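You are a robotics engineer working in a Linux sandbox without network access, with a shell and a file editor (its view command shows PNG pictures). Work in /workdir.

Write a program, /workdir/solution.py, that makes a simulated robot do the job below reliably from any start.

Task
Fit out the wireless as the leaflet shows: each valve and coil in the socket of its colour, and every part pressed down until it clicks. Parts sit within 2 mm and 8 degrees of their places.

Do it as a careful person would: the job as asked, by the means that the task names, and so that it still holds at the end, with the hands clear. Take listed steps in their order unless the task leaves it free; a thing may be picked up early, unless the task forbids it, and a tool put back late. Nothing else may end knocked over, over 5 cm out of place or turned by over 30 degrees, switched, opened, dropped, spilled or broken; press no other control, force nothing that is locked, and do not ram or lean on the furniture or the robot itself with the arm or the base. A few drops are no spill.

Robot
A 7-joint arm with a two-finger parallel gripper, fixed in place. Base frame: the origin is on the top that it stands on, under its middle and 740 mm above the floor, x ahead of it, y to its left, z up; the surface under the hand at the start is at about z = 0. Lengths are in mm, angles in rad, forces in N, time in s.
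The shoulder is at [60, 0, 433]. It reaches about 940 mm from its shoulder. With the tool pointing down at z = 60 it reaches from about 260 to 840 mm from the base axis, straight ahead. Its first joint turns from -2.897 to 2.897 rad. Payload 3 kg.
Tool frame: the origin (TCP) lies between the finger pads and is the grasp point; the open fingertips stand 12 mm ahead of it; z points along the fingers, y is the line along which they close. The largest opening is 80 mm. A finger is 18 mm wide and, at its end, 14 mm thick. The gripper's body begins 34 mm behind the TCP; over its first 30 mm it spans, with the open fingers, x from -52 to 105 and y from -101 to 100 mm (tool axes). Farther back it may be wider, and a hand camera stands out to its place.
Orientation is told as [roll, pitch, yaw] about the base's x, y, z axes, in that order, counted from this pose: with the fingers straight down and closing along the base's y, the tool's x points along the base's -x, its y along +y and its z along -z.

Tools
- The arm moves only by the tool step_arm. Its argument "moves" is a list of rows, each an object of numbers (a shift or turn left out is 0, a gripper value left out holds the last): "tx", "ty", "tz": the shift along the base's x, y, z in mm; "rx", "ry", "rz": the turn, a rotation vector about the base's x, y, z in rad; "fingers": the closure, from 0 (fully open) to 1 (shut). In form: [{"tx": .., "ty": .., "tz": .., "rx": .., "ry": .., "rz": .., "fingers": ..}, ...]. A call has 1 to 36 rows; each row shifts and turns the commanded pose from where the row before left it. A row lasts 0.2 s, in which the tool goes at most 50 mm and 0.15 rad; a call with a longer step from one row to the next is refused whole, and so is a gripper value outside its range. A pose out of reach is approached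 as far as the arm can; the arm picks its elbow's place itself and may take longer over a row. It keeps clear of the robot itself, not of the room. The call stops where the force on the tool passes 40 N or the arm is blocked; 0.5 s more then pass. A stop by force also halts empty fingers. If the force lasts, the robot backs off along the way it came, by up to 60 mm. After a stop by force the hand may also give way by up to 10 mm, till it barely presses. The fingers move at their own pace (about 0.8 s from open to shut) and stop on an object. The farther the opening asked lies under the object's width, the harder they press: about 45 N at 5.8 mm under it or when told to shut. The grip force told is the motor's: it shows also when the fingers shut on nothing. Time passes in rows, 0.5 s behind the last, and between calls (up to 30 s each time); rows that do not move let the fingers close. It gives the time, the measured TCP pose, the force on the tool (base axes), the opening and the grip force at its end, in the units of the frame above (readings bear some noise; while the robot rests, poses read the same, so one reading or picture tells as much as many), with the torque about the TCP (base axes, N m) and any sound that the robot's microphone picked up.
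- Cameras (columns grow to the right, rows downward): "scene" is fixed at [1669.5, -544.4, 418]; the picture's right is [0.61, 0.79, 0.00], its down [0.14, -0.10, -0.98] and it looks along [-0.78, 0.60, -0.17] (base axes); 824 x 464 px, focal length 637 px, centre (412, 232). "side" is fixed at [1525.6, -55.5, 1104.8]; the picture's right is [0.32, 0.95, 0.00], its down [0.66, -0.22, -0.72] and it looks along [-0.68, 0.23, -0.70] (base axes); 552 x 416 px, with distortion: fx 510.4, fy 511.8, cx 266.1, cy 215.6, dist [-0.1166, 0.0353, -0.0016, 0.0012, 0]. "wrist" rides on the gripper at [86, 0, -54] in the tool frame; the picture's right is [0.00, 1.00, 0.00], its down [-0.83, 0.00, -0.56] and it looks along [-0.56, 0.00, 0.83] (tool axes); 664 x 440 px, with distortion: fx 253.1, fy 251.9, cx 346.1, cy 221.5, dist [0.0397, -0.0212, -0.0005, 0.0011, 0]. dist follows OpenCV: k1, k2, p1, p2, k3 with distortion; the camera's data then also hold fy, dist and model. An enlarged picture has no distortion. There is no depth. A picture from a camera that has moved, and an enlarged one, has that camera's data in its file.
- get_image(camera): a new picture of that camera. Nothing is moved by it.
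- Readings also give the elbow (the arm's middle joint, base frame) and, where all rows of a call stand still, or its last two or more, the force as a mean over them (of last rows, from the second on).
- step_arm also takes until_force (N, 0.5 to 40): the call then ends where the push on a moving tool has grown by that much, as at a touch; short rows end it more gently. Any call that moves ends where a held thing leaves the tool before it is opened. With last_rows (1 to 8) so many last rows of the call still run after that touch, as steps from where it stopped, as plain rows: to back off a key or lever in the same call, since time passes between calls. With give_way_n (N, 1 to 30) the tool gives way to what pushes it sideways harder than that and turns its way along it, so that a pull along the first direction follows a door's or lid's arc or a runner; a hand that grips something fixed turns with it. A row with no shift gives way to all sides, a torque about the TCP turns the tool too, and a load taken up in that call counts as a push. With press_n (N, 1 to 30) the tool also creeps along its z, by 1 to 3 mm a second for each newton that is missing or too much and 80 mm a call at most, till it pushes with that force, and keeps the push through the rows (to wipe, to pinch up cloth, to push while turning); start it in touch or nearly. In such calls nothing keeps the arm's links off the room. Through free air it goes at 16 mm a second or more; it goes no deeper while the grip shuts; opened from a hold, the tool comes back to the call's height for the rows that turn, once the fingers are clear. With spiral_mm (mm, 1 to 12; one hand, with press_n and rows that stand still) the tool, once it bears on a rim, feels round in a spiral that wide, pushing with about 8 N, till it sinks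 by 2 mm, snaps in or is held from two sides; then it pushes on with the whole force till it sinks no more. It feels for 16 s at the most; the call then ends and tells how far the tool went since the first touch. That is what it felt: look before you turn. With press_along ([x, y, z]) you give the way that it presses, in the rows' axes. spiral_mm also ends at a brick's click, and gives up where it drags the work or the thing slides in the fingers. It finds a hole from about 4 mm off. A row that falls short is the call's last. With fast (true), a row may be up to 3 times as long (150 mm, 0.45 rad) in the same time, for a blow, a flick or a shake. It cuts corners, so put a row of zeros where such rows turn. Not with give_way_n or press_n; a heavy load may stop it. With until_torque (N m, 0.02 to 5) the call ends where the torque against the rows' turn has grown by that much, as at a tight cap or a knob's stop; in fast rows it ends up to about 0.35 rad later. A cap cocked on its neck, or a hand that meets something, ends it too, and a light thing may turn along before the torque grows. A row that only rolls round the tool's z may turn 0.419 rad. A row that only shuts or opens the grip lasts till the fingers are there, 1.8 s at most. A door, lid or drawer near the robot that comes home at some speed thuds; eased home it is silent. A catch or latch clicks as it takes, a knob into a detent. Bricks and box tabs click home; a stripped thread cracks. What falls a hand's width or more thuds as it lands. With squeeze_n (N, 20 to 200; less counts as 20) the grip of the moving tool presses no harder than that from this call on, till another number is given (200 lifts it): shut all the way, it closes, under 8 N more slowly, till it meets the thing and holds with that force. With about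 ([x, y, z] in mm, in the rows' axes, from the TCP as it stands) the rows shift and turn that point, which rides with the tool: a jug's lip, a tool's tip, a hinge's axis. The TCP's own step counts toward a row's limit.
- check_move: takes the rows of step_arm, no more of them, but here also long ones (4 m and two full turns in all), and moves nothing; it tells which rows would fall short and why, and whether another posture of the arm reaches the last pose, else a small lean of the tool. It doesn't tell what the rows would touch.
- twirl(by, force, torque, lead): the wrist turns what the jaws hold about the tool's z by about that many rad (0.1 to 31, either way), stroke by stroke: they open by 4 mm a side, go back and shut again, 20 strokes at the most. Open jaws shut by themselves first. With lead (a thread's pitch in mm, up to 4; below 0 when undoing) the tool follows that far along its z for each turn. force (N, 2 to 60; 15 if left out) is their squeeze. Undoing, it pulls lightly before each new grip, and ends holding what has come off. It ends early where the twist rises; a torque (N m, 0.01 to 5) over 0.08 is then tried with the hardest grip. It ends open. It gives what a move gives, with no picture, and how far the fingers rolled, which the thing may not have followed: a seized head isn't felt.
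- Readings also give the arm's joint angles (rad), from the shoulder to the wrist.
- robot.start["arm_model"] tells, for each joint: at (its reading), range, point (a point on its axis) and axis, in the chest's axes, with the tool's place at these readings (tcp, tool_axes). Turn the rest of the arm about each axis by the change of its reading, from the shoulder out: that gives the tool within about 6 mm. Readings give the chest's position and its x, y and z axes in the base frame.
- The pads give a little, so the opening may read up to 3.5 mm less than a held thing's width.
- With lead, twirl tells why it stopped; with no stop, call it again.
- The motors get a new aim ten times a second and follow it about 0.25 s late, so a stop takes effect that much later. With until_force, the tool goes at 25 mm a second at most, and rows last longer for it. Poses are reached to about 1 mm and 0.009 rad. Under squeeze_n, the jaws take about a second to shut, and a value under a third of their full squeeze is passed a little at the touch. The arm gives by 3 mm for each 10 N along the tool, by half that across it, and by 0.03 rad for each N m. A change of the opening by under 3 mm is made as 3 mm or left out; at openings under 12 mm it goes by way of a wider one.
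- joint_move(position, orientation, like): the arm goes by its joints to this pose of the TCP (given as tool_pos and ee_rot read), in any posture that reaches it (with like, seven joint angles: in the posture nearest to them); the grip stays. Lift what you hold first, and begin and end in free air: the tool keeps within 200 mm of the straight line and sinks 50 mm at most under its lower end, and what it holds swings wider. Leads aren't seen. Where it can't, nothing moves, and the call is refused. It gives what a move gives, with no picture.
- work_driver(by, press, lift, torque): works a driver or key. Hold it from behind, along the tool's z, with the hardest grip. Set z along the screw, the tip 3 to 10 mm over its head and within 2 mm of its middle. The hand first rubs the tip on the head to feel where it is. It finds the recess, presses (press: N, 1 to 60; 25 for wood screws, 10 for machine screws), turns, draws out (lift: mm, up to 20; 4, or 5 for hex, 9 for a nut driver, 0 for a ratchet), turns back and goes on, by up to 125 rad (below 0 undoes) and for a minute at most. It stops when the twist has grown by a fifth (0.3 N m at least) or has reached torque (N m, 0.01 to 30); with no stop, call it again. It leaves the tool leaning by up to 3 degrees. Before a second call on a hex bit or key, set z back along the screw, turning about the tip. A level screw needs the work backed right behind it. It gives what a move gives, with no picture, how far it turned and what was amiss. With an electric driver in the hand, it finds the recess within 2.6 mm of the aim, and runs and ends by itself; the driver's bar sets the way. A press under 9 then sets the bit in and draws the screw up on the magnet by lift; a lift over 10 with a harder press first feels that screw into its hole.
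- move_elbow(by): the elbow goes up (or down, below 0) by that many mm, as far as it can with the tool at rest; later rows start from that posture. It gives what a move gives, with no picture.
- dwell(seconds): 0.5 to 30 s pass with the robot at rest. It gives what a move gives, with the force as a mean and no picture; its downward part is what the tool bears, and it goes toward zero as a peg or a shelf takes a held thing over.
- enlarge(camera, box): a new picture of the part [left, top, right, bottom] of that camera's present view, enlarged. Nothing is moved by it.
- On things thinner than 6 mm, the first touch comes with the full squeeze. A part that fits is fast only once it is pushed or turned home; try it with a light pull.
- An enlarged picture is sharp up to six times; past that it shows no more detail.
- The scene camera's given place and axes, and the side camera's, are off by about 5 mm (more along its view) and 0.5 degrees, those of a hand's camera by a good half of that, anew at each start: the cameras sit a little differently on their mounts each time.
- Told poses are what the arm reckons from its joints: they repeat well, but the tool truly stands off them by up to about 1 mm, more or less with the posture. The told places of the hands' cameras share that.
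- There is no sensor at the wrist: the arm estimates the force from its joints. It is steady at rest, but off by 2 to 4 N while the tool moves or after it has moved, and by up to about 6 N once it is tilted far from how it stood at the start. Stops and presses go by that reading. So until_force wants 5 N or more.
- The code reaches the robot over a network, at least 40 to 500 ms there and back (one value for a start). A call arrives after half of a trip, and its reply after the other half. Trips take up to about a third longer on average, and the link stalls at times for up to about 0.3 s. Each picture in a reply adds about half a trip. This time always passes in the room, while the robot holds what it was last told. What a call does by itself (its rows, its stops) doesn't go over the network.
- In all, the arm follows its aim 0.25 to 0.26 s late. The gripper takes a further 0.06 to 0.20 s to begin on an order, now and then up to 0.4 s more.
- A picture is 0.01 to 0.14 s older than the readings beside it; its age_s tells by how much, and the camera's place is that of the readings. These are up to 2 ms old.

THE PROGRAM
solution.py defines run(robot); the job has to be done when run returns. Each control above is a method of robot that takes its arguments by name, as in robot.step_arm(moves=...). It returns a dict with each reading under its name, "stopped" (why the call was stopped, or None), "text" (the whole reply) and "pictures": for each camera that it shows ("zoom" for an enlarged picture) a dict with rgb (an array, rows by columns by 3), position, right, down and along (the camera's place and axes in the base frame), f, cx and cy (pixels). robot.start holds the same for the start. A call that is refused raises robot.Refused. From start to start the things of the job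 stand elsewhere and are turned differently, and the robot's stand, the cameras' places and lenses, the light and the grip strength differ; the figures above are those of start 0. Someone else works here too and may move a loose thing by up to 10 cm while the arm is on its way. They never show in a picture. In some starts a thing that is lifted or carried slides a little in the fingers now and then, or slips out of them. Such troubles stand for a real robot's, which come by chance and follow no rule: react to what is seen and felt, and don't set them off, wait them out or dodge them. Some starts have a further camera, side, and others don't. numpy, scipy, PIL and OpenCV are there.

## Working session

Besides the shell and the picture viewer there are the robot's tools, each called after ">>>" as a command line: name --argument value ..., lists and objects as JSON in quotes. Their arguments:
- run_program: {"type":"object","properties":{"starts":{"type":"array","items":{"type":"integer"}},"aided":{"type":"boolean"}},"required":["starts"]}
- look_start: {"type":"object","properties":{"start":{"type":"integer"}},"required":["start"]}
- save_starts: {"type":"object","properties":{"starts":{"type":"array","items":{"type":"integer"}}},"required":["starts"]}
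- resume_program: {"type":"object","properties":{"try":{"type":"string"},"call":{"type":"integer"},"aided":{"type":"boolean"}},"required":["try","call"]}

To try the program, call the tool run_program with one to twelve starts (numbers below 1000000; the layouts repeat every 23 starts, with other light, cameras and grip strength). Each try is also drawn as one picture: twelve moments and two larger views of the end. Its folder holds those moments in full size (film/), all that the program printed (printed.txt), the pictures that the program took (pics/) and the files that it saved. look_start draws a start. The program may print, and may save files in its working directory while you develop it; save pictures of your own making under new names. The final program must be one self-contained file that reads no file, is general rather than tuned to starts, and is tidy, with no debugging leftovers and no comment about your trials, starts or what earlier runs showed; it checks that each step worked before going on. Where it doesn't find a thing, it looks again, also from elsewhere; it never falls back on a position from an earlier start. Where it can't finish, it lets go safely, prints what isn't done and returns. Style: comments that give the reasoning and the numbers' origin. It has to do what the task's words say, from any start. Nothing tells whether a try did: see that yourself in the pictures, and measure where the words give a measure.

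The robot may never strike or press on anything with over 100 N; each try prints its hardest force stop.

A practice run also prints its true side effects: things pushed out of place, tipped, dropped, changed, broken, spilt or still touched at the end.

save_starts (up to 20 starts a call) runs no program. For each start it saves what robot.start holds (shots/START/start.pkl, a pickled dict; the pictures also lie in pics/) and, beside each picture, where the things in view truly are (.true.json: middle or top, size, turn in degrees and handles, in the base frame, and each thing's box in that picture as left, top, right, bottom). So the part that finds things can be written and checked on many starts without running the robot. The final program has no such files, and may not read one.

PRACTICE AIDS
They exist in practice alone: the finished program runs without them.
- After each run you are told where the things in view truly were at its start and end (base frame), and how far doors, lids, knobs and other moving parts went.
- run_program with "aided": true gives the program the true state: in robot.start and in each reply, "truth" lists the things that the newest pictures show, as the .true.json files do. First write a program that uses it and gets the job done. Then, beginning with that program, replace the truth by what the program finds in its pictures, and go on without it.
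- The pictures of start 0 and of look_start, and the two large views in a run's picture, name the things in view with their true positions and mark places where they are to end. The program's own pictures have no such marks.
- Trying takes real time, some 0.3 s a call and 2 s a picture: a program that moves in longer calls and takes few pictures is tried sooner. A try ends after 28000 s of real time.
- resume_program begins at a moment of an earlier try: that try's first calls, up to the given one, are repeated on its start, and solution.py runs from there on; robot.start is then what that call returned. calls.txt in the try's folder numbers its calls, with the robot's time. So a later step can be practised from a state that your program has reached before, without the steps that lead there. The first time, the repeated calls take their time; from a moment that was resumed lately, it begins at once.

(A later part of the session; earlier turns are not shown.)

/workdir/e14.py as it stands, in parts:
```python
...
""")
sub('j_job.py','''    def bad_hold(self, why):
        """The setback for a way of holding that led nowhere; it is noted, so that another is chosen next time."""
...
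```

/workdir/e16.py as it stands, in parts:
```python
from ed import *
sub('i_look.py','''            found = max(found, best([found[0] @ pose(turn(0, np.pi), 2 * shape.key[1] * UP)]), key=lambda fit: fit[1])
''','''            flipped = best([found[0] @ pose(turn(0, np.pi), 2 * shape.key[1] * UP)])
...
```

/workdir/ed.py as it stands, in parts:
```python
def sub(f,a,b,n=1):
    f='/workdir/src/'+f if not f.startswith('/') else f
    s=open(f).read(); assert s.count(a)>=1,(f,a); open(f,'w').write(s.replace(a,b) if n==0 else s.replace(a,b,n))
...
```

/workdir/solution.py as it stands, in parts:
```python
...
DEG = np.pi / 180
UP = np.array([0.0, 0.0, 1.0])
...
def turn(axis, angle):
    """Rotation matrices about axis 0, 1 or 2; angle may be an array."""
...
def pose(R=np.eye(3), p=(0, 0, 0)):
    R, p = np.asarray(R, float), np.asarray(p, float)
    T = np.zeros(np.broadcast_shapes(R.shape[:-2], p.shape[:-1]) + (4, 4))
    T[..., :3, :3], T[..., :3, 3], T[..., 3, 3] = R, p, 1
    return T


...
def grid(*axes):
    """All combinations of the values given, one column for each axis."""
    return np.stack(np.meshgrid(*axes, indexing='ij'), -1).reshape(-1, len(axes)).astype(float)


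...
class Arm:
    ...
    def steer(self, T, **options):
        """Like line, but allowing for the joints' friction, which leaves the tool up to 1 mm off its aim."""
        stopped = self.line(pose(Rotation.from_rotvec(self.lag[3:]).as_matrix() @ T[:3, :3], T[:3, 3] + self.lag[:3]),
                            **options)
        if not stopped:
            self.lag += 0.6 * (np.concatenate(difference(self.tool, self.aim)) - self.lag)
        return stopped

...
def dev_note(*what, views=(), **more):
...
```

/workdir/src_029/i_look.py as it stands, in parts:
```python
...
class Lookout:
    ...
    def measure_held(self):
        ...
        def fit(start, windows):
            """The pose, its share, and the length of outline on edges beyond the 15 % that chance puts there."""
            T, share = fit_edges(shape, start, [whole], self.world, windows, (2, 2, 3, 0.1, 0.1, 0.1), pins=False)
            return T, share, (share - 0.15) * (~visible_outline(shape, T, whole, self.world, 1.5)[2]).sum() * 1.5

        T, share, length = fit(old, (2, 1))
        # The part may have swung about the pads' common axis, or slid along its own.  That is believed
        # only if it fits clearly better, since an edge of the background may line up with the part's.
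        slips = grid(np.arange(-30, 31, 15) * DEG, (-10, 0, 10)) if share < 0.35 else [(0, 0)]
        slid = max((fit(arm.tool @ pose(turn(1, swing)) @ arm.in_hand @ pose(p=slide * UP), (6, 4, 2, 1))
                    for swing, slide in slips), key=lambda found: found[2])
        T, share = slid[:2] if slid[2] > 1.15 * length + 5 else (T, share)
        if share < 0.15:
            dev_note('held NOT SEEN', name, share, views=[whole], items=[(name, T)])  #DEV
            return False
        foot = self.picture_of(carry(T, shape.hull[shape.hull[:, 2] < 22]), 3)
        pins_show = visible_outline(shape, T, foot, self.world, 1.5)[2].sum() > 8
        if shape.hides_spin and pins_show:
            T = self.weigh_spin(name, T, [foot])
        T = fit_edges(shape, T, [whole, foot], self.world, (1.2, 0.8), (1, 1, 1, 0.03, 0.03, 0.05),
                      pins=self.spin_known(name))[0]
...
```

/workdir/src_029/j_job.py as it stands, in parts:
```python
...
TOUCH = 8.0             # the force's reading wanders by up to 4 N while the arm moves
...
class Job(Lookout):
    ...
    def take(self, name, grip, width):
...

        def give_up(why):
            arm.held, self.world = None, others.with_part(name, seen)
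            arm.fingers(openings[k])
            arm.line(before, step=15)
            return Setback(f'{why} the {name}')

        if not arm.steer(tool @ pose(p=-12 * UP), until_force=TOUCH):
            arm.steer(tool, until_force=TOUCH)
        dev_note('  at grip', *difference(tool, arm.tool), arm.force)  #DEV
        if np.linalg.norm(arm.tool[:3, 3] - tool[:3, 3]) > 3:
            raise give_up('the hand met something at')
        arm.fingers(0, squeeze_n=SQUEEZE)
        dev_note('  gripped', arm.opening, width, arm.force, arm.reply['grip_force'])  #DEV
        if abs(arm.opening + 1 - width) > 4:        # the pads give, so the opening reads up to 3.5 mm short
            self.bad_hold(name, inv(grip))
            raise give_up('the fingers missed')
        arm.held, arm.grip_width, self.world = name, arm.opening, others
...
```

```bash
cd /workdir; cat > /tmp/e1.py <<'EOF'
from ed import *
sub('j_job.py',"""            arm.steer(tool, until_force=TOUCH)
        dev_note('  at grip'""","""            arm.steer(tool, step=3, until_force=TOUCH)
        dev_note('  at grip'""")
sub('i_look.py',"""        slips = grid(np.arange(-30, 31, 15) * DEG, (-10, 0, 10)) if share < 0.35 else [(0, 0)]
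        slid = max((fit(arm.tool @ pose(turn(1, swing)) @ arm.in_hand @ pose(p=slide * UP), (6, 4, 2, 1))
                    for swing, slide in slips), key=lambda found: found[2])
        T, share = slid[:2] if slid[2] > 1.15 * length + 5 else (T, share)
""","""        slips = [(0, 0)] + list(grid(np.arange(-30, 31, 15) * DEG, (-10, 0, 10)) if share < 0.45 else [])
        fits = [fit(arm.tool @ pose(turn(1, swing)) @ arm.in_hand @ pose(p=slide * UP), (6, 4, 2, 1))
                for swing, slide in slips]
        slid = max(fits[:1] + [found for found in fits if share < 0.35 or found[1] > share + 0.15],
                   key=lambda found: found[2])
        T, share = slid[:2] if slid[2] > 1.15 * length + 5 else (T, share)
""")
EOF
PYTHONPATH=. python /tmp/e1.py; python build.py final; awk 'length>120' solution.py; python -m pyflakes solution.py 2>&1 | head; cat src/c_shapes.py
```

```text
2645 lines
python3.13: No module named pyflakes

# --------------------------------------------------------------------------
# Shapes.  All sizes were read off enlarged, calibrated wrist pictures.
# --------------------------------------------------------------------------

def box_distance(points, low, high):
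    x, y, z = [np.abs(points[..., k] - (low[k] + high[k]) / 2) - (high[k] - low[k]) / 2 for k in range(3)]
    return np.sqrt(x.clip(0) ** 2 + y.clip(0) ** 2 + z.clip(0) ** 2) + np.minimum(np.maximum(np.maximum(x, y), z), 0)


def post_distance(points, x, y, radius, top):
    side, above = np.hypot(points[..., 0] - x, points[..., 1] - y) - radius, points[..., 2] - top
    return np.hypot(np.maximum(side, 0), np.maximum(above, 0)) + np.minimum(np.maximum(side, above), 0)


def box_faces(low, high, step):
    """Points on a box's faces, with their normals."""
    points, normals = [], []
    for axis, (sign, end) in itertools.product(range(3), ((-1, low), (1, high))):
        face = grid(*[[end[k]] if k == axis else spaced(low[k], high[k], step) for k in range(3)])
        points.append(face)
        normals.append(np.tile(sign * np.eye(3)[axis], (len(face), 1)))
    return np.concatenate(points), np.concatenate(normals)


def box_points(low, high, step):
    return np.unique(box_faces(low, high, step)[0], axis=0)


def ring(radius, z, count):
    a = np.arange(count) * 2 * np.pi / count
    return np.stack([radius * np.cos(a), radius * np.sin(a), np.full(count, float(z))], 1)


PIN_LENGTH, PIN_RADIUS, HOLE_RADIUS = 11.0, 2.0, 2.15
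PIN_PROFILE = [(-11, 0, 'pin'), (-11, 1, 'pin'), (-9, 2, 'pin'), (0, 2, 'pin')]
FOUR_PINS, TWO_PINS, NO_PINS = ring(8, 0, 4), ring(9.5, 0, 2), np.zeros((0, 3))
# The base hides the pins from the camera until the fingers are tilted by 25 degrees.
PINS_IN_VIEW = ((25, 35, 50, 70), (1.5, 0, 0, 2))
ANY_TILT = ((-80, -20, 10, 50, 80), (4, 1, 0, 0, 3))


class Shape:
    """A turned body with pins and bars; z runs up its axis from the face that it seats on.

    profile lists (z, radius, colour of the stretch that follows), from the axis at the
    bottom round to the axis at the top.  key is its most telling colour and the height of that.
    grips lists the heights where the pads may take it.  seating gives the tilts of the fingers from its
    axis (degrees) at which it may be seated, with a cost for each.  lies is how far the axis is from
    upright when the part lies on the table; squat tells that it falls back upright from a tilt of 45 degrees.
    """

    least_outline = 120       # fewer points of outline than this prove little: any clutter fits them

    def __init__(self, profile, key=None, pins=NO_PINS, bars=(), grips=(), seating=PINS_IN_VIEW, lies=90, squat=False):
        self.profile, self.key, self.pins, self.bars = profile, key, pins, bars
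        self.grips, self.seating, self.lies, self.squat = grips, seating, lies * DEG, squat
        self.z, self.r = np.array([p[:2] for p in profile], float).T
        self.top = max([self.z.max()] + [high[2] for _, high in bars])
        self.bottom = -PIN_LENGTH if len(pins) else 0.0
        self.middle = np.array([0, 0, (self.top + self.bottom) / 2])
        self.pieces = [(self, np.zeros(3))]
        self.hides_spin = len(pins) > 0 and not bars      # only the pins tell how it is turned
        self.points, self.normals, self.colours = self.surface(4.0)
        tips = [pins + [0, 0, z] for z in (-PIN_LENGTH, -PIN_LENGTH / 2)]
        self.hull = np.concatenate([self.surface(7.0)[0]] + tips + ([wire_points(7.0)] if bars else []))
        self.reach = np.linalg.norm(self.hull - self.middle, axis=1).max()
        # Distances from the turned body, tabulated over (z, radius) in cells of 0.25 mm.
        solid = np.zeros((640, 240), np.uint8)
        outline = np.stack([self.r, self.z + 32], 1)
        cv2.fillPoly(solid, [np.round(outline * 4).astype(np.int32)], 1)
        self.table = (ndimage.distance_transform_edt(1 - solid) - ndimage.distance_transform_edt(solid)
                      + np.where(solid, 1.0, 0.0)) / 4

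    def surface(self, step):
        """Points about step apart on the body and the bars, with normals and colour names."""
        points, normals, colours = [], [], []
        for (z0, r0, colour), (z1, r1, _) in zip(self.profile, self.profile[1:]):
            length = np.hypot(z1 - z0, r1 - r0)
            rows = max(1, round(length / step))
            for t in (np.arange(rows) + 0.5) / rows if step < 5 else np.arange(rows) / rows:
                r = r0 + t * (r1 - r0)
                count = max(1, round(2 * np.pi * r / step * (min(1, length / step) if step < 5 else 1)))
                points.append(ring(r, z0 + t * (z1 - z0), count))
                normals.append(ring((z1 - z0) / length, (r0 - r1) / length, count))
                colours += [colour] * count
        for low, high in self.bars:
            inset = 2 * (step < 5)
            p, n = box_faces(np.add(low, inset), np.subtract(high, inset), step)
            points.append(p + inset * n)
            normals.append(n)
            colours += ['beech'] * len(p)
        return np.concatenate(points), np.concatenate(normals), np.array(colours)

    def distance(self, points, pins=True, wires=True):
        """Signed distance from points, given in the shape's frame."""
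        z, r = (points[..., 2] + 32) * 4, np.hypot(points[..., 0], points[..., 1]) * 4
        i, j = np.clip(z, 0, 639), np.minimum(r, 239)
        d = self.table[(i + 0.5).astype(int), (j + 0.5).astype(int)]
        beyond = np.hypot(z - i, r - j) / 4
        d = np.where(beyond > 0, np.hypot(d, beyond), d)
        for pin in self.pins if pins else ():
            along = points[..., 2] - np.clip(points[..., 2], PIN_RADIUS - PIN_LENGTH, 0)
            d = np.minimum(d, np.sqrt((points[..., 0] - pin[0]) ** 2 + (points[..., 1] - pin[1]) ** 2 + along ** 2)
                           - PIN_RADIUS)
        for low, high in self.bars:
            d = np.minimum(d, box_distance(points, low, high))
        if self.bars and wires:
            half = WIRES[0] / np.sqrt(2) + 1
            d = np.minimum(d, box_distance((points - [0, 0, CROSS]) @ turn(1, 45 * DEG),
                                           (-half, -1, -half), (half, 1, half)))
        return d

    def width(self, height):
        """How wide the shape is between pads that are centred at this height."""
        radii = np.interp(height + np.array([-7, 0, 7]), self.z, self.r)
        return 2 * max([radii.max()] + [high[1] for _, high in self.bars])


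# The aerial's bars cross at this height; three square turns of wire have these half diagonals.
CROSS, WIRES = 88.0, (40.0, 33.0, 26.0)


def wire_points(step):
    t = spaced(0, 1, step / (WIRES[0] * np.sqrt(2)))
    return np.concatenate([np.stack([sx * WIRES[0] * t, 0 * t, CROSS + sz * WIRES[0] * (1 - t)], 1)
                           for sx in (-1, 1) for sz in (-1, 1)])


def valve(colour, radius, top):
    return Shape([(0, 0, 'brown'), (0, 16, 'brown'), (20, 16, 'brown'), (20, 15, colour), (32, radius, colour),
                  (top - 25, radius, colour), (top - 15, 11.8, 'black'), (top - 5, 11.5, 'black'),
                  (top - 1, 7, 'black'), (top, 0, None)], (colour, top / 2 + 3), FOUR_PINS,
                 grips=[10] + list(spaced(36, top - 27, 4)))


def coil(colour, top):
    return Shape([(0, 0, 'brown'), (0, 16, 'brown'), (20, 16, 'brown'), (20, 19, 'brown'), (24, 19, 'brown'),
                  (24, 18, colour), (top - 4, 18, 'brown'), (top - 4, 19, 'brown'), (top, 19, 'brown'), (top, 0, None)],
                 (colour, top / 2 + 10), TWO_PINS, grips=[7] + list(spaced(34, top - 14, 4)) + [top - 3])


SHAPES = {
    'grey valve': valve('grey', 16, 68),
    'gold valve': valve('gold', 19, 82),
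    'red valve': valve('red', 19, 82),
    'green coil': coil('green', 58),
    'blue coil': coil('blue', 70),
    'can': Shape([(0, 0, 'dark'), (0, 23, 'metal'), (0, 25.5, 'metal'), (90, 25.5, 'metal'), (93, 23.5, 'metal'),
                  (93, 0, None)], ('metal', 46), grips=spaced(40, 80, 8), seating=ANY_TILT),
    # The aerial lies on its base and its mast's tip, the knob on the rims of its skirt and its top.
    'aerial': Shape([(0, 0, 'brown'), (0, 16, 'brown'), (20, 16, 'brown'), (20, 0, None)], ('brown', 10), TWO_PINS,
                    bars=[((-3.8, -3.8, 20), (3.8, 3.8, 135)), ((-45, -3, CROSS - 4), (45, 3, CROSS + 4))],
                    grips=(10, 33, 37, 112, 124), seating=((-90, -20, 0, 30, 90), (5, 1, 0, 0, 3)), lies=96),
    'knob': Shape([(0, 0, 'brown'), (0, 13, 'cream'), (0, 27, 'cream'), (4, 27, 'cream'), (4, 13.3, 'brown'),
                   (23.5, 13.7, 'brown'), (27, 11, 'brown'), (27, 0, None)], ('brown', 14), grips=(2, 14, 17, 20),
                  seating=((-40, -10, 10, 50, 80), (6, 2, 0, 0, 3)), lies=123, squat=True),
}

# The leaflet's steps 2 to 7; the parts of one step may go in either order.
STEPS = (('grey valve',), ('can',), ('gold valve', 'red valve'), ('aerial',), ('green coil', 'blue coil'), ('knob',))

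# The work board's frame: origin on the table under the board's middle, x along the rack,
# y from the rack to the case.  The case's frame has the same axes, under the case's middle.
BOARD_TOP, RACK_TOP, PANEL_TOP, SOCKET_TOP, SPINDLE_TOP = 10.0, 24.0, 68.0, 80.0, 82.0
CASE_ON_BOARD = pose(p=(0, 65, 0))
CASE_BOX = ((-140, -80, BOARD_TOP), (140, 80, PANEL_TOP))
NAME_PLATE = ((-52, -80.5, 28), (52, -79, 50))
TABLE_BOX = ((-600, -425, -30), (600, 372, 0))
BOARD_BOX = ((-310, -165, 0), (310, 165, BOARD_TOP))
RACK_BOXES = (((-190, -127.5, 0), (190, -82.5, RACK_TOP)), ((220, -42.5, 0), (270, 2.5, RACK_TOP)))
RACK_HOLES = [(x, -105) for x in (-160, -80, 0, 80, 160)] + [(245, -20)]
LEAFLET_BOX = ((160, 168, 0), (580, 362, 266))
LEAFLET_LEAN = 20 * DEG
# Each socket's place on the case, its radius and its colour.
SOCKETS = {'grey valve': (-98, 38, 22, 'grey'), 'gold valve': (-28, 38, 20, 'gold'), 'red valve': (38, 38, 20, 'red'),
           'aerial': (105, 38, 20, 'cream'), 'green coil': (-98, -40, 20, 'green'), 'blue coil': (-28, -40, 20, 'blue')}
SPINDLE = (70, -40)
SEATS = {name: (x, y, SOCKET_TOP) for name, (x, y, _, _) in SOCKETS.items()}
SEATS.update({'can': (-98, 38, PANEL_TOP), 'knob': SPINDLE + (PANEL_TOP,)})
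# The robot's stand in the base frame, and its foot, its column and the pole behind it (x, y, radius, top).
STAND_BOX = ((-195, -142, 68), (150, 214, 101))
ROBOT_POSTS = ((0, 30, 135, 70), (50, 0, 110, 520), (-140, 165, 55, 2000))


class Landmarks:
    """Shapes at fixed places, which are fitted to a picture as one."""

    least_outline = 40

    def __init__(self, pieces):
        self.pieces = [(shape, np.array(place, float)) for shape, place in pieces]


def hole(radius):
    return Shape([(0, radius + 1, 'top'), (0, radius, 'dark'), (0, 0, None)])


def stud(radius, height, bevel):
    return Shape([(-height, 0, 'foot'), (-height, radius, 'side'), (-bevel, radius, 'bevel'),
                  (0, radius - bevel, 'top'), (0, 0, None)])


PIN_HOLE = hole(HOLE_RADIUS)
CASE_MARKS = Landmarks([(stud(radius, SOCKET_TOP - PANEL_TOP, 1), (x, y, SOCKET_TOP))
                        for x, y, radius, _ in SOCKETS.values()]
                       + [(PIN_HOLE, pin + SEATS[name]) for name in SOCKETS for pin in SHAPES[name].pins]
                       + [(stud(3, SPINDLE_TOP - PANEL_TOP, 0.5), SPINDLE + (SPINDLE_TOP,))])
RACK_MARKS = Landmarks([(hole(12), (x, y - CASE_ON_BOARD[1, 3], RACK_TOP)) for x, y in RACK_HOLES])


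def hole_distance(points):
    """Distance of points in the board's frame from the nearest of the rack's holes, below 0 inside one."""
    return np.sqrt(np.min([(points[..., 0] - x) ** 2 + (points[..., 1] - y) ** 2 for x, y in RACK_HOLES], 0)) - 12


@functools.cache
def one_finger():
    """Points on a shut finger in the tool frame: the pad, the slanting shank and the root."""
    tip = box_points((-9, 0, -6), (9, 14, 12), 4.7)
    tip[:, 2] -= np.where((tip[:, 2] > 11) & (np.abs(tip[:, 0]) > 8), 2.5, 0)
    shank = box_points((-10, 8, -22), (10, 15, -6), 6)
    shank[:, 1] += (-6 - shank[:, 2]) * 0.65
    return np.concatenate([tip, shank, box_points((-10.5, 12, -34), (10.5, 26, -22), 7)])


def finger_points(opening):
    one = one_finger() + [0, opening / 2, 0]
    return np.concatenate([one, one * [1, -1, 1]])


def hand_points(step):
    """Points on the gripper's body, the camera on its stalk, the block opposite and the flange."""
    body = box_points((-1, -102, -102), (1, 102, -34), np.minimum(step, 11) * 1.0)
    body = np.concatenate([body[np.abs(body[:, 0]) > 0.5], grid((-0.5, 0, 0.5), spaced(-102, 102, step), [-34]),
                           grid((-0.5, 0, 0.5), (-102, 102), spaced(-102, -34, step))])
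    body[:, 0] *= np.interp(-body[:, 2], (34, 42, 80), (18, 22, 31))
    camera = box_points((-13, -13, -13), (13, 13, 13), step) @ turn(1, -34 * DEG).T + [92.5, 0, -64]
    stalk = box_points((0, -5, -5), (56, 5, 5), step) @ turn(1, -22 * DEG).T + [30, 0, -93]
    flange = [ring(45, z, int(290 / step)) for z in spaced(-155, -106, 2 * step)]
    return np.concatenate([body, camera, stalk, box_points((-52, -17, -84), (-30, 17, -44), step),
                           box_points((-38, -90, -142), (38, -44, -106), 2 * step),
                           box_points((-12, 44, -127), (12, 103, -102), 2 * step)] + flange)


HAND_FINE, HAND_COARSE = hand_points(8), hand_points(24)

# Balls that cover the arm: (index into links(), centre in that link's frame, radius).
ARM_BALLS = ([(3, (-88, 0, z), 52) for z in (40, 0, -35)] + [(3, (-40, 0, 0), 55), (3, (0, -12, 0), 58)]
             + [(2, (0, 72, 0), 60), (2, (0, 70, -60), 52), (2, (0, 55, -125), 50), (2, (0, 20, -190), 66),
                (2, (0, 0, -260), 66), (1, (-50, -20, 70), 75), (1, (0, 40, 0), 72), (1, (0, -40, 0), 72)])


class World:
    """What stands where: the case on its board, and the parts.  All that is under the level counts as solid."""

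    def __init__(self, case, parts=(), level=0.0):
        self.case, self.board, self.parts, self.level = case, case @ inv(CASE_ON_BOARD), dict(parts), level

    def without(self, *names):
        return World(self.case, {n: T for n, T in self.parts.items() if n not in names})

    def with_part(self, name, T):
        return World(self.case, {**self.parts, name: T})

    def seat(self, name):
        return self.case @ pose(p=SEATS[name])

    def edge_distances(self, points):
        """How far the points lie outside the table's edge, and outside the board's."""
        x, y, _ = carry(inv(self.board), points).T
        return [np.max([low[0] - x, x - high[0], low[1] - y, y - high[1]], 0) for low, high in (TABLE_BOX, BOARD_BOX)]

    def precarious(self, name):
        """Whether a touch could roll the part over the board's edge, which gives it the speed to leave the table."""
        shape, T = SHAPES[name], self.parts[name]
        board = self.edge_distances(carry(T, shape.middle) + np.outer((0, -35, 35), np.cross(UP, T[:3, 2])))[1]
        return abs(T[2, 2]) < 0.25 and not shape.bars and board[0] < 3 and board.max() > 0

    def solids(self):
        """Each thing as (its frame, a box round it in that frame, its distance function)."""
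        def box(corners):
            return corners, lambda p: box_distance(p, *corners)

        def post(x, y, r, top):
            return ((x - r, y - r, 0), (x + r, y + r, top)), lambda p: post_distance(p, x, y, r, top)

        def rack(corners):
            return corners, lambda p: np.maximum(box_distance(p, *corners), -hole_distance(p))

        def leaflet(p):
            front = (LEAFLET_BOX[0][1] - p[:, 1]) * np.cos(LEAFLET_LEAN) + p[:, 2] * np.sin(LEAFLET_LEAN)
            return np.maximum(box_distance(p, *LEAFLET_BOX), front)

        on_case = [box(CASE_BOX), post(*SPINDLE, 3, SPINDLE_TOP)] + [post(*s[:3], SOCKET_TOP) for s in SOCKETS.values()]
        solids = ([(self.board,) + solid for solid in [rack(c) for c in RACK_BOXES] + [(LEAFLET_BOX, leaflet)]]
                  + [(self.case,) + solid for solid in on_case]
                  + [(np.eye(4),) + solid for solid in [box(STAND_BOX)] + [post(*p) for p in ROBOT_POSTS]]
                  + [(T, (SHAPES[n].hull.min(0) - 1, SHAPES[n].hull.max(0) + 1), SHAPES[n].distance)
                     for n, T in self.parts.items()] + [(self.board,) + box(BOARD_BOX)])
        corners = [carry(T, grid(*np.transpose(bounds))) for T, bounds, _ in solids]
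        return [(inv(T), c.min(0), c.max(0), measure) for (T, _, measure), c in zip(solids, corners)]

    def distance(self, points, floor=True, within=40.0):
        """Distance of points (..., 3) from the nearest thing; exact only up to `within`."""
        flat = points.reshape(-1, 3)
        x, y, z = np.ascontiguousarray(flat.T, np.float32)
        d = np.minimum(z - self.level, within) if floor else np.full(len(z), within, np.float32)
        span = np.array([(c.min(initial=np.inf) - within, c.max(initial=-np.inf) + within) for c in (x, y, z)])
        for to_local, low, high, measure in self.solids if floor else self.solids[:-1]:
            if (low < span[:, 1]).all() and (high > span[:, 0]).all():
                low, high = (low - within).tolist(), (high + within).tolist()
                near = np.flatnonzero((z < high[2]) & (x > low[0]) & (x < high[0]) & (y > low[1]) & (y < high[1]))
                d[near] = np.minimum(d[near], measure(carry(to_local, flat[near])))
        return d.reshape(points.shape[:-1])

    def gap(self, T, points, **options):
        """The least distance of the points from anything, for each of the poses T."""
        return self.distance(carry(T, points), **options).min(-1)

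    def arm_gap(self, q, held=NO_PINS):
        """The least distance of the arm from anything, and of the hand from the arm, for postures (n, 7)."""
        frames = links(q)
        centres = np.stack([carry(frames[k], c) for k, c, _ in ARM_BALLS], 1)
        radii = np.array([r for _, _, r in ARM_BALLS])
        gap = (self.distance(centres, within=120.0) - radii).min(1)
        hand = carry(frames[-1], np.concatenate([HAND_COARSE[HAND_COARSE[:, 2] > -103][::2], held]))
        own = np.linalg.norm(hand[:, :, None] - centres[:, None, 7:10], axis=-1) - radii[7:10]
        return np.minimum(gap, own.min((1, 2)) + 10)
```

```bash
cd /workdir; cat src/e_camera.py src/f_fit.py
```

```text
# --------------------------------------------------------------------------
# The wrist camera
# --------------------------------------------------------------------------

def camera_pose(picture):
    axes = np.stack([picture['right'], picture['down'], picture['along']], 1)
    return pose(Rotation.from_matrix(axes).as_matrix(), picture['position'])


def sample(image, uv):
    """The image's values at the pixel positions uv (..., 2)."""
    flat = uv.reshape(-1, 2).astype(np.float32)
    flat = np.concatenate([flat, np.zeros((1024 - len(flat) % 1024, 2), np.float32)]).reshape(-1, 1024, 2)
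    values = cv2.remap(image, flat, None, cv2.INTER_LINEAR, borderMode=cv2.BORDER_CONSTANT)
    return values.reshape((-1,) + image.shape[2:])[:uv.size // 2].reshape(uv.shape[:-1] + image.shape[2:])


class View:
    """An enlarged picture (these have no distortion) with the camera's and the tool's pose."""

    def __init__(self, picture, told_mount, correction, opening):
        self.rgb = np.asarray(picture['rgb'], np.float32)
        self.f, self.centre = picture['f'], np.array([picture['cx'], picture['cy']])
        self.told = camera_pose(picture)
        self.camera = self.told @ correction
        self.tool = self.told @ inv(told_mount)
        self.opening = opening

    @property
    def eye(self):
        return self.camera[:3, 3]

    def open_view(self):
        """1 in the pixels that the fingers leave free, with 2 mm to spare."""
        mask = np.ones(self.rgb.shape[:2], np.float32)
        for finger in np.split(finger_points(self.opening), 2):
            for low, high in ((-6, 12), (-22, -6), (-34, -22)):
                piece = finger[(finger[:, 2] >= low) & (finger[:, 2] <= high)]
                piece = (piece[:, None] + grid(*[(-2, 2)] * 3)).reshape(-1, 3)
                cv2.fillConvexPoly(mask, cv2.convexHull(self.project(carry(self.tool, piece)).astype(np.int32)), 0)
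        return mask

    def clear(self, points):
        """Which points lie in the picture and not behind the fingers."""
        return (sample(self.open_view, self.project(points)) > 0.99) & ((points - self.eye) @ self.camera[:3, 2] > 20)

    def project(self, points, camera=None):
        camera = self.camera if camera is None else camera
        local = (points - camera[:3, 3]) @ camera[:3, :3]
        return local[..., :2] / np.maximum(local[..., 2:], 1) * self.f + self.centre

    def rays(self, uv):
        return unit(np.concatenate([(uv - self.centre) / self.f, np.ones(uv.shape[:-1] + (1,))], -1)
                    @ self.camera[:3, :3].T)

    def on_level(self, uv, z):
        rays = self.rays(uv)
        return self.eye + rays * (z - self.eye[2]) / np.minimum(rays[..., 2:], -1e-3)

    def inside(self, uv, border=0):
        return ((uv >= border) & (uv <= np.array(self.rgb.shape[1::-1]) - 1 - border)).all(-1)


class Camera:
    """Aims the wrist camera and takes its pictures."""

    def __init__(self, arm):
        self.arm = arm
        self.lens = arm.robot.start['pictures']['wrist']
        self.told_mount = inv(arm.tool) @ camera_pose(self.lens)
        self.correction = np.eye(4)

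    @property
    def mount(self):
        return self.told_mount @ self.correction

    def shoot(self, points=None):
        """A picture that is enlarged as far as it still shows the points; without points, the whole view."""
        size = np.array(self.lens['rgb'].shape[1::-1], float)
        middle, half = size / 2, size / 2 - 4
        if points is not None:
            local = carry(inv(self.arm.tool @ self.mount), points)
            uv = local[:, :2] / np.maximum(local[:, 2:], 1) * self.lens['f'] + [self.lens['cx'], self.lens['cy']]
            half = half * np.clip((np.ptp(uv, axis=0) / size).max(), 1 / 6, 1)
            middle = np.clip((uv.min(0) + uv.max(0)) / 2, half + 2, size - half - 2)
        reply = self.arm.robot.enlarge(camera='wrist', box=np.r_[middle - half, middle + half].tolist())
        self.arm.listen(reply)
        view = View(reply['pictures']['zoom'], self.told_mount, self.correction, self.arm.opening)
        dev_view(view, self.arm, reply)  #DEV
        return view

    def aim(self, world, target, directions, distances, costs=0.0, side=None):
        """Bring the camera to face the target from one of the directions; the cheapest is preferred.

        With side given, the picture's long side is laid along it.
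        """
        which, distance, roll = grid(range(len(directions)), distances, np.arange(0, 360, 15) * DEG).T
        back = unit(np.asarray(directions, float))[which.astype(int)]
        eyes = pose(frame_along(-back) @ turn(2, roll), target + back * distance[:, None])
        tools = eyes @ inv(self.mount)
        cost = np.broadcast_to(costs, len(directions))[which.astype(int)] + np.abs(distance - distances[0]) / 100
        if side is not None:
            cost = cost + 4 * (1 - np.abs(eyes[:, :3, 0] @ side))
        free = world.gap(tools, self.arm.moving_points()) > 30
        effort, q = reach(world, tools[free], self.arm.q, margin=25)
        effort += cost[free]
        best = [k for k in np.argsort(effort)[:12:3] if np.isfinite(effort[k])]
        for k in best:
            rows = self.arm.course(world, q[k])
            if rows is not None:
                return self.arm.glide(rows)
        for k in best:
            with contextlib.suppress(Setback):
                return self.arm.travel(world, q[k])
        raise Setback('no place to look from')


def from_above(azimuth, lean):
    """Unit vectors that lean by so much from the vertical, toward these azimuths."""
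    azimuth, lean = np.broadcast_arrays(azimuth, lean)
    return np.stack([np.cos(azimuth) * np.sin(lean), np.sin(azimuth) * np.sin(lean), np.cos(lean)], -1)


def spot_case(view):
    """The case's rough pose from a wide view, or None: four coloured sockets in their pattern on a dark panel."""
    log = np.log(cv2.GaussianBlur(view.rgb, (0, 0), 1) + 8)
    r, g, b = np.moveaxis(log, -1, 0)
    # Thresholds in log ratios, about halfway between each socket's colour and grey (or bare wood, for gold).
    masks = {'red': r - np.maximum(g, b) > 0.45, 'green': g - np.maximum(r, b) > 0.15,
             'blue': b - np.maximum(r, g) > 0.12, 'gold': (g - b > 0.4) & (r - g < 0.5)}
    _, _, stats, centres = cv2.connectedComponentsWithStats((masks['blue'] | masks['green']).astype(np.uint8))
    seeds = view.on_level(centres[1:][stats[1:, 4] > 60], SOCKET_TOP) * [1, 1, 0]
    seeds = seeds[np.linalg.norm(seeds, axis=1) < 1100]
    if not len(seeds):
        return None
    panel = grid(spaced(-125, 125, 12), (-68, 0, 68), [PANEL_TOP])
    discs = {colour: np.concatenate([ring(k, SOCKET_TOP, 10) for k in (13, 17)]) + [x, y, 0]
             for x, y, _, colour in SOCKETS.values() if colour in masks}

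    def scores(T):
        seen = [sample(masks[c].astype(np.float32), view.project(carry(T, p))).mean(-1) for c, p in discs.items()]
        light = np.mean([sample(log.max(-1), view.project(carry(T, p))).mean(-1) for p in discs.values()], 0)
        dark = (sample(log.max(-1), view.project(carry(T, panel))) < light[:, None] - 0.4).mean(-1)
        return np.mean(seen + [dark], 0)

    index, yaw = grid(range(len(seeds)), np.arange(0, 360, 3) * DEG).T
    T = np.concatenate([pose(turn(2, yaw), seeds[index.astype(int)]) @ pose(p=(-SOCKETS[n][0], -SOCKETS[n][1], 0))
                        for n in ('blue coil', 'green coil')])
    x = grid(*[spaced(-8, 8, 2)] * 2, [0], [0], [0], spaced(-4, 4, 1) * DEG)
    T = T[scores(T).argmax()] @ small_motion(x)
    score = scores(T)
    return T[score.argmax()] if score.max() > 0.8 else None


def socket_pixel(view, case, name):
    """Where the middle of a free socket's top is in the picture, from its holes; None if it doesn't show."""
    x, y, radius, _ = SOCKETS[name]
    cell, reach = 0.25, 24
    span = spaced(-radius - 3 - reach, radius + 3 + reach, cell)
    uv = view.project(carry(case, grid(span + x, span + y, [SOCKET_TOP]))).reshape(len(span), len(span), 2)
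    flat = np.log(sample(view.rgb.max(-1), uv) + 15)
    skip = int(reach / cell)
    xy = grid(span[skip:-skip], span[skip:-skip]).reshape(len(span) - 2 * skip, -1, 2)
    from_hole = np.linalg.norm(xy[:, :, None] - SHAPES[name].pins[:, :2], axis=-1).min(-1) - HOLE_RADIUS
    holes = np.clip(from_hole / 0.7 + 0.5, 0, 1)
    disc = np.linalg.norm(xy, axis=-1) < radius
    rough = cv2.matchTemplate(flat, (holes * disc).astype(np.float32), cv2.TM_CCOEFF_NORMED)
    inner = int((radius + 3 - 12.5) / cell)
    exact = cv2.matchTemplate(flat[inner:-inner, inner:-inner], holes[inner:-inner, inner:-inner].astype(np.float32),
                              cv2.TM_CCOEFF_NORMED)
    # The disc tells the place to a few mm, since its side shows too; the holes then tell it exactly.
    near = np.linalg.norm(np.indices(rough.shape).T - np.unravel_index(rough.argmax(), rough.shape), axis=-1).T
    i, j = np.unravel_index(np.where(near < 5 / cell, exact, -1)[1:-1, 1:-1].argmax(), np.subtract(exact.shape, 2))
    patch = exact[i:i + 3, j:j + 3]
    if patch[1, 1] < 0.7 or patch[1, 1] < patch.max():
        return None
    fine = [(v[0] - v[2]) / (2 * (v[0] - 2 * v[1] + v[2])) for v in (patch[:, 1], patch[1])]
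    return view.project(carry(case, np.r_[(np.array([i, j]) + 1 + fine) * cell - reach + [x, y], SOCKET_TOP]))


def fit_case(views, case):
    """The case's pose from its free sockets, the camera's mounting error, and how many sightings agree with both."""
    seen = [(k, np.array(SEATS[name], float), socket_pixel(view, case, name))
            for k, view in enumerate(views) for name in SOCKETS]
    seen = [s for s in seen if s[2] is not None]

    def unpack(x):
        return case @ pose(turn(2, x[3]), x[:3]), small_motion(x[4:10])

    def misfit(x):
        T, fix = unpack(x)
        slips = x[10:].reshape(-1, 3)
        pixels = [views[k].project(carry(T, p) + slips[k], views[k].told @ fix) - uv for k, p, uv in seen]
        # Spreads: 0.2 px for a socket, 0.3 mm for the arm's reckoning in each posture, 1 mm for the table's
        # height, and the 3 mm and 0.3 degrees by which the hand's camera is said to be off.
        return np.r_[np.ravel(pixels) / 0.2, x[10:] / 0.3, x[2], x[[0, 1, 3]] / 100, x[4:7] / 3, x[7:10] / (0.3 * DEG)]

    x = least_squares(misfit, np.zeros(10 + 3 * len(views)), loss='soft_l1', f_scale=2, x_scale='jac').x
    good = (np.abs(misfit(x)[:2 * len(seen)]).reshape(-1, 2).max(1) < 6).sum() if seen else 0
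    return unpack(x) + (good,)



# --------------------------------------------------------------------------
# Fitting a shape's edges to pictures
# --------------------------------------------------------------------------

NEAR = (1, 1, 1, 0.03, 0.03, 0.03)      # the spread of a pose that has been measured once before
SPINS = np.arange(0, 360, 3) * DEG


def outline(shape, eye, step):
    """Points on the edges that show from the eye, their tangents, and which lie on pins; all in the shape's frame."""
    points, tangents, on_pin = [], [], []

    def line(a, b, pin=False, step=step):
        count = int(np.linalg.norm(b - a) / step + 0.5)
        points.append(a + (np.arange(count)[:, None] + 0.5) / max(count, 1) * (b - a))
        tangents.append(np.tile(unit(b - a), (count, 1)))
        on_pin.append(np.full(count, pin))

    def turned(profile, foot, pin=False):
        z, r = np.array([p[:2] for p in profile], float).T
        normal = unit(np.stack([np.diff(z), -np.diff(r)], 1))
        e = eye - foot
        # A stretch faces the eye where the cosine of the azimuth from the eye's is over limit / slope.
        limit, slope = normal[:, 0] * r[:-1] + normal[:, 1] * (z[:-1] - e[2]), normal[:, 0] * np.hypot(e[0], e[1])
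        for k in np.flatnonzero(np.abs(limit) < np.abs(slope)):
            for a in np.arctan2(e[1], e[0]) + np.array([1, -1]) * np.arccos(limit[k] / slope[k]):
                ends = [foot + [r[j] * np.cos(a), r[j] * np.sin(a), z[j]] for j in (k, k + 1)]
                line(*ends, pin, step / (1 + pin))
        for k in range(1, len(z) - 1):
            rim = ring(r[k], z[k], int(2 * np.pi * r[k] / step) + 4)
            front = (unit(rim[:, :2]) @ unit(e[:2]))[:, None] * slope[k - 1:k + 1] > limit[k - 1:k + 1]
            marked = profile[k - 1][2] != profile[k][2] or (normal[k - 1] @ normal[k] < 0.5 and not pin)
            shown = rim[front.any(1) if marked else front[:, 0] != front[:, 1]]
            points.append(shown + foot)
            tangents.append(unit(np.cross(UP, shown)))
            on_pin.append(np.full(len(shown), pin))

    turned(shape.profile, np.zeros(3))
    for foot in shape.pins:
        turned(PIN_PROFILE, foot, True)
    for box in np.array(shape.bars, float):
        front = np.stack([eye < box[0], eye > box[1]])
        for k, i, j in itertools.product(range(3), (0, 1), (0, 1)):
            if front[i, k - 1] or front[j, k - 2]:
                ends = box.copy()
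                ends[:, k - 1], ends[:, k - 2] = box[i, k - 1], box[j, k - 2]
                line(*ends)
    points, tangents, on_pin = map(np.concatenate, (points, tangents, on_pin))
    sight = points[:, None] + unit(eye - points)[:, None] * np.r_[0.8, 1.5:30:1.5, 30:110:4][:, None]
    free = shape.distance(sight, wires=False).min(1) > -0.3
    return points[free], tangents[free], on_pin[free]


def edges_near(view, points, tangents, window):
    """The picture's edges up to window mm across a model's edge.

    Returns their offsets (mm) and strengths (0 to 1), one row for each point, and the direction in
    space along which the offsets count.
    """
    uv = view.project(points)
    along = unit(view.project(points + 0.3 * tangents) - uv)
    across = along[:, ::-1] * [1, -1]
    local = carry(inv(view.camera), points)
    scale = view.f / local[:, 2]
    blur = max(0.8, window * np.median(scale) / 10)
    reach = int(window * np.median(scale) + 3 * blur) + 1
    offsets = np.arange(-reach, reach + 1.0)
    lines = uv[:, None] + offsets[:, None] * across[:, None]
    strip = sum(sample(view.rgb, lines + k * max(1, 0.3 * np.median(scale)) * along[:, None]) for k in range(-2, 3)) / 5
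    # Contrast is taken against the local brightness, so that edges in shadow count as well.
    slope = np.linalg.norm(ndimage.gaussian_filter1d(strip, blur, axis=1, order=1), axis=2) * blur
    light = ndimage.gaussian_filter1d(strip.max(2), 3 * blur, axis=1) + 20
    before, here, after = slope[:, :-2], slope[:, 1:-1], slope[:, 2:]
    peak = (here > before) & (here >= after) & view.inside(lines[:, 1:-1], 3 * blur)
    place = offsets[1:-1] + 0.5 * (before - after) / np.minimum(before - 2 * here + after, -1e-6) * peak
    contrast = (here / light[:, 1:-1]) ** 2
    direction = np.c_[across, -(across * local[:, :2]).sum(1) / local[:, 2]] @ view.camera[:3, :3].T
    return place / scale[:, None], peak * contrast / (contrast + 0.08 ** 2), direction


def visible_outline(shape, T, view, world, step):
    """The outline without what the fingers, the picture's border or other things cut off."""
    pieces = [(outline(piece, carry(inv(T), view.eye) - place, step), place) for piece, place in shape.pieces]
    points, tangents, on_pin = map(np.concatenate, zip(*[(p + place, t, pin) for (p, t, pin), place in pieces]))
    placed = carry(T, points)
    shown = view.clear(placed)
    back = view.eye - placed[shown, None]
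    sight = placed[shown, None] + unit(back) * np.minimum(np.r_[2:30:3, 30:200:7, 200:500:15][:, None],
                                                          np.linalg.norm(back, axis=-1, keepdims=True))
    shown[shown] = world.distance(sight, floor=False, within=1.0).min(1) > -0.7
    return placed[shown], tangents[shown] @ T[:3, :3].T, on_pin[shown]


def fit_edges(shape, T, views, world, windows=(4, 2, 1), spread=(5, 5, 5, 0.2, 0.2, 0.2), pivot=None, pins=True):
    """The pose near T at which the shape's edges lie on the pictures' edges, and the share of them that do.

    spread is how far each shift and turn, in the shape's own axes about the pivot, is expected to be off.
    Each model point is drawn to all the edges near it, with a pull that narrows from round to round.
    Views from different places may each be off by a shift, since the arm's reckoning errs with the posture.
    """
    pivot = pose(p=shape.middle if pivot is None else pivot)
    first, share, slips = T @ pivot, 0.0, np.zeros((len(views), 3))
    spread = np.r_[spread, np.full(slips.size, 0.6 if np.ptp([view.eye for view in views], axis=0).max() > 5 else 0.01)]
    for window in windows:
        frame, rows = T @ pivot, []
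        for k, view in enumerate(views):
            points, tangents, on_pin = visible_outline(shape, T, view, world, 1.5)
            keep = pins | ~on_pin
            if keep.sum() > 5:
                place, strength, direction = edges_near(view, points[keep] + slips[k], tangents[keep], window)
                local = direction @ frame[:3, :3]
                rows.append((place, strength, np.c_[local, np.cross(carry(inv(frame), points[keep]), local),
                                                    np.kron(np.eye(len(views))[k], direction)]))
        if not rows:
            break
        so_far = np.r_[np.concatenate(difference(np.eye(4), inv(first) @ frame)), slips.ravel()]
        x = np.zeros(len(spread))
        for width in np.geomspace(window / 2, window / 6, 12):
            # Neighbouring points err together, so that only about every fourth one counts.
            A, b, support = np.diag(spread ** -2), -so_far / spread ** 2, []
            for place, strength, J in rows:
                pull = strength * np.exp(-0.5 * ((place - (J @ x)[:, None]) / width) ** 2)
                total = pull.sum(1) + 0.25
                A = A + (J.T * (pull.sum(1) / total)) @ J / (4 * width ** 2)
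                b = b + J.T @ ((pull * place).sum(1) / total) / (4 * width ** 2)
                support.append(pull.max(1))
            x = np.linalg.solve(A, b)
        support = np.concatenate(support)
        T, share = frame @ small_motion(x) @ inv(pivot), support.sum() / max(len(support), shape.least_outline)
        slips += x[6:].reshape(-1, 3)
    return T, share


@functools.cache
def foot_of(shape):
    return Shape(shape.profile[:3] + [(20, 0, None)], pins=shape.pins)


def find_spin(shape, T, view, world):
    """For each turn of the part about its axis, how well the pins' edges show in the picture."""
    foot, period = foot_of(shape), len(SPINS) // len(shape.pins)
    scores = np.zeros(len(SPINS))
    for k, spin in enumerate(SPINS[:period]):
        points, tangents, on_pin = visible_outline(foot, T @ pose(turn(2, spin)), view, world, 1.5)
        if on_pin.any():
            place, strength, _ = edges_near(view, points[on_pin], tangents[on_pin], 1.5)
            # A point without an edge counts against the turn, or the one that shows most of the pins would win.
            scores[k::period] = ((strength * np.exp(-0.5 * (place / 0.4) ** 2)).max(1) - 0.35).sum()
    return scores


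def best_spin(shape, scores):
    """The step of SPINS, counted from the nearest like turn, that scores best, and by how much it leads the rest."""
    period = len(SPINS) // len(shape.pins)
    best = (scores.argmax() + period // 2) % period - period // 2
    apart = np.abs((np.arange(len(SPINS)) - best + period / 2) % period - period / 2) > 4
    return best, scores.max() - scores[apart].max()
```

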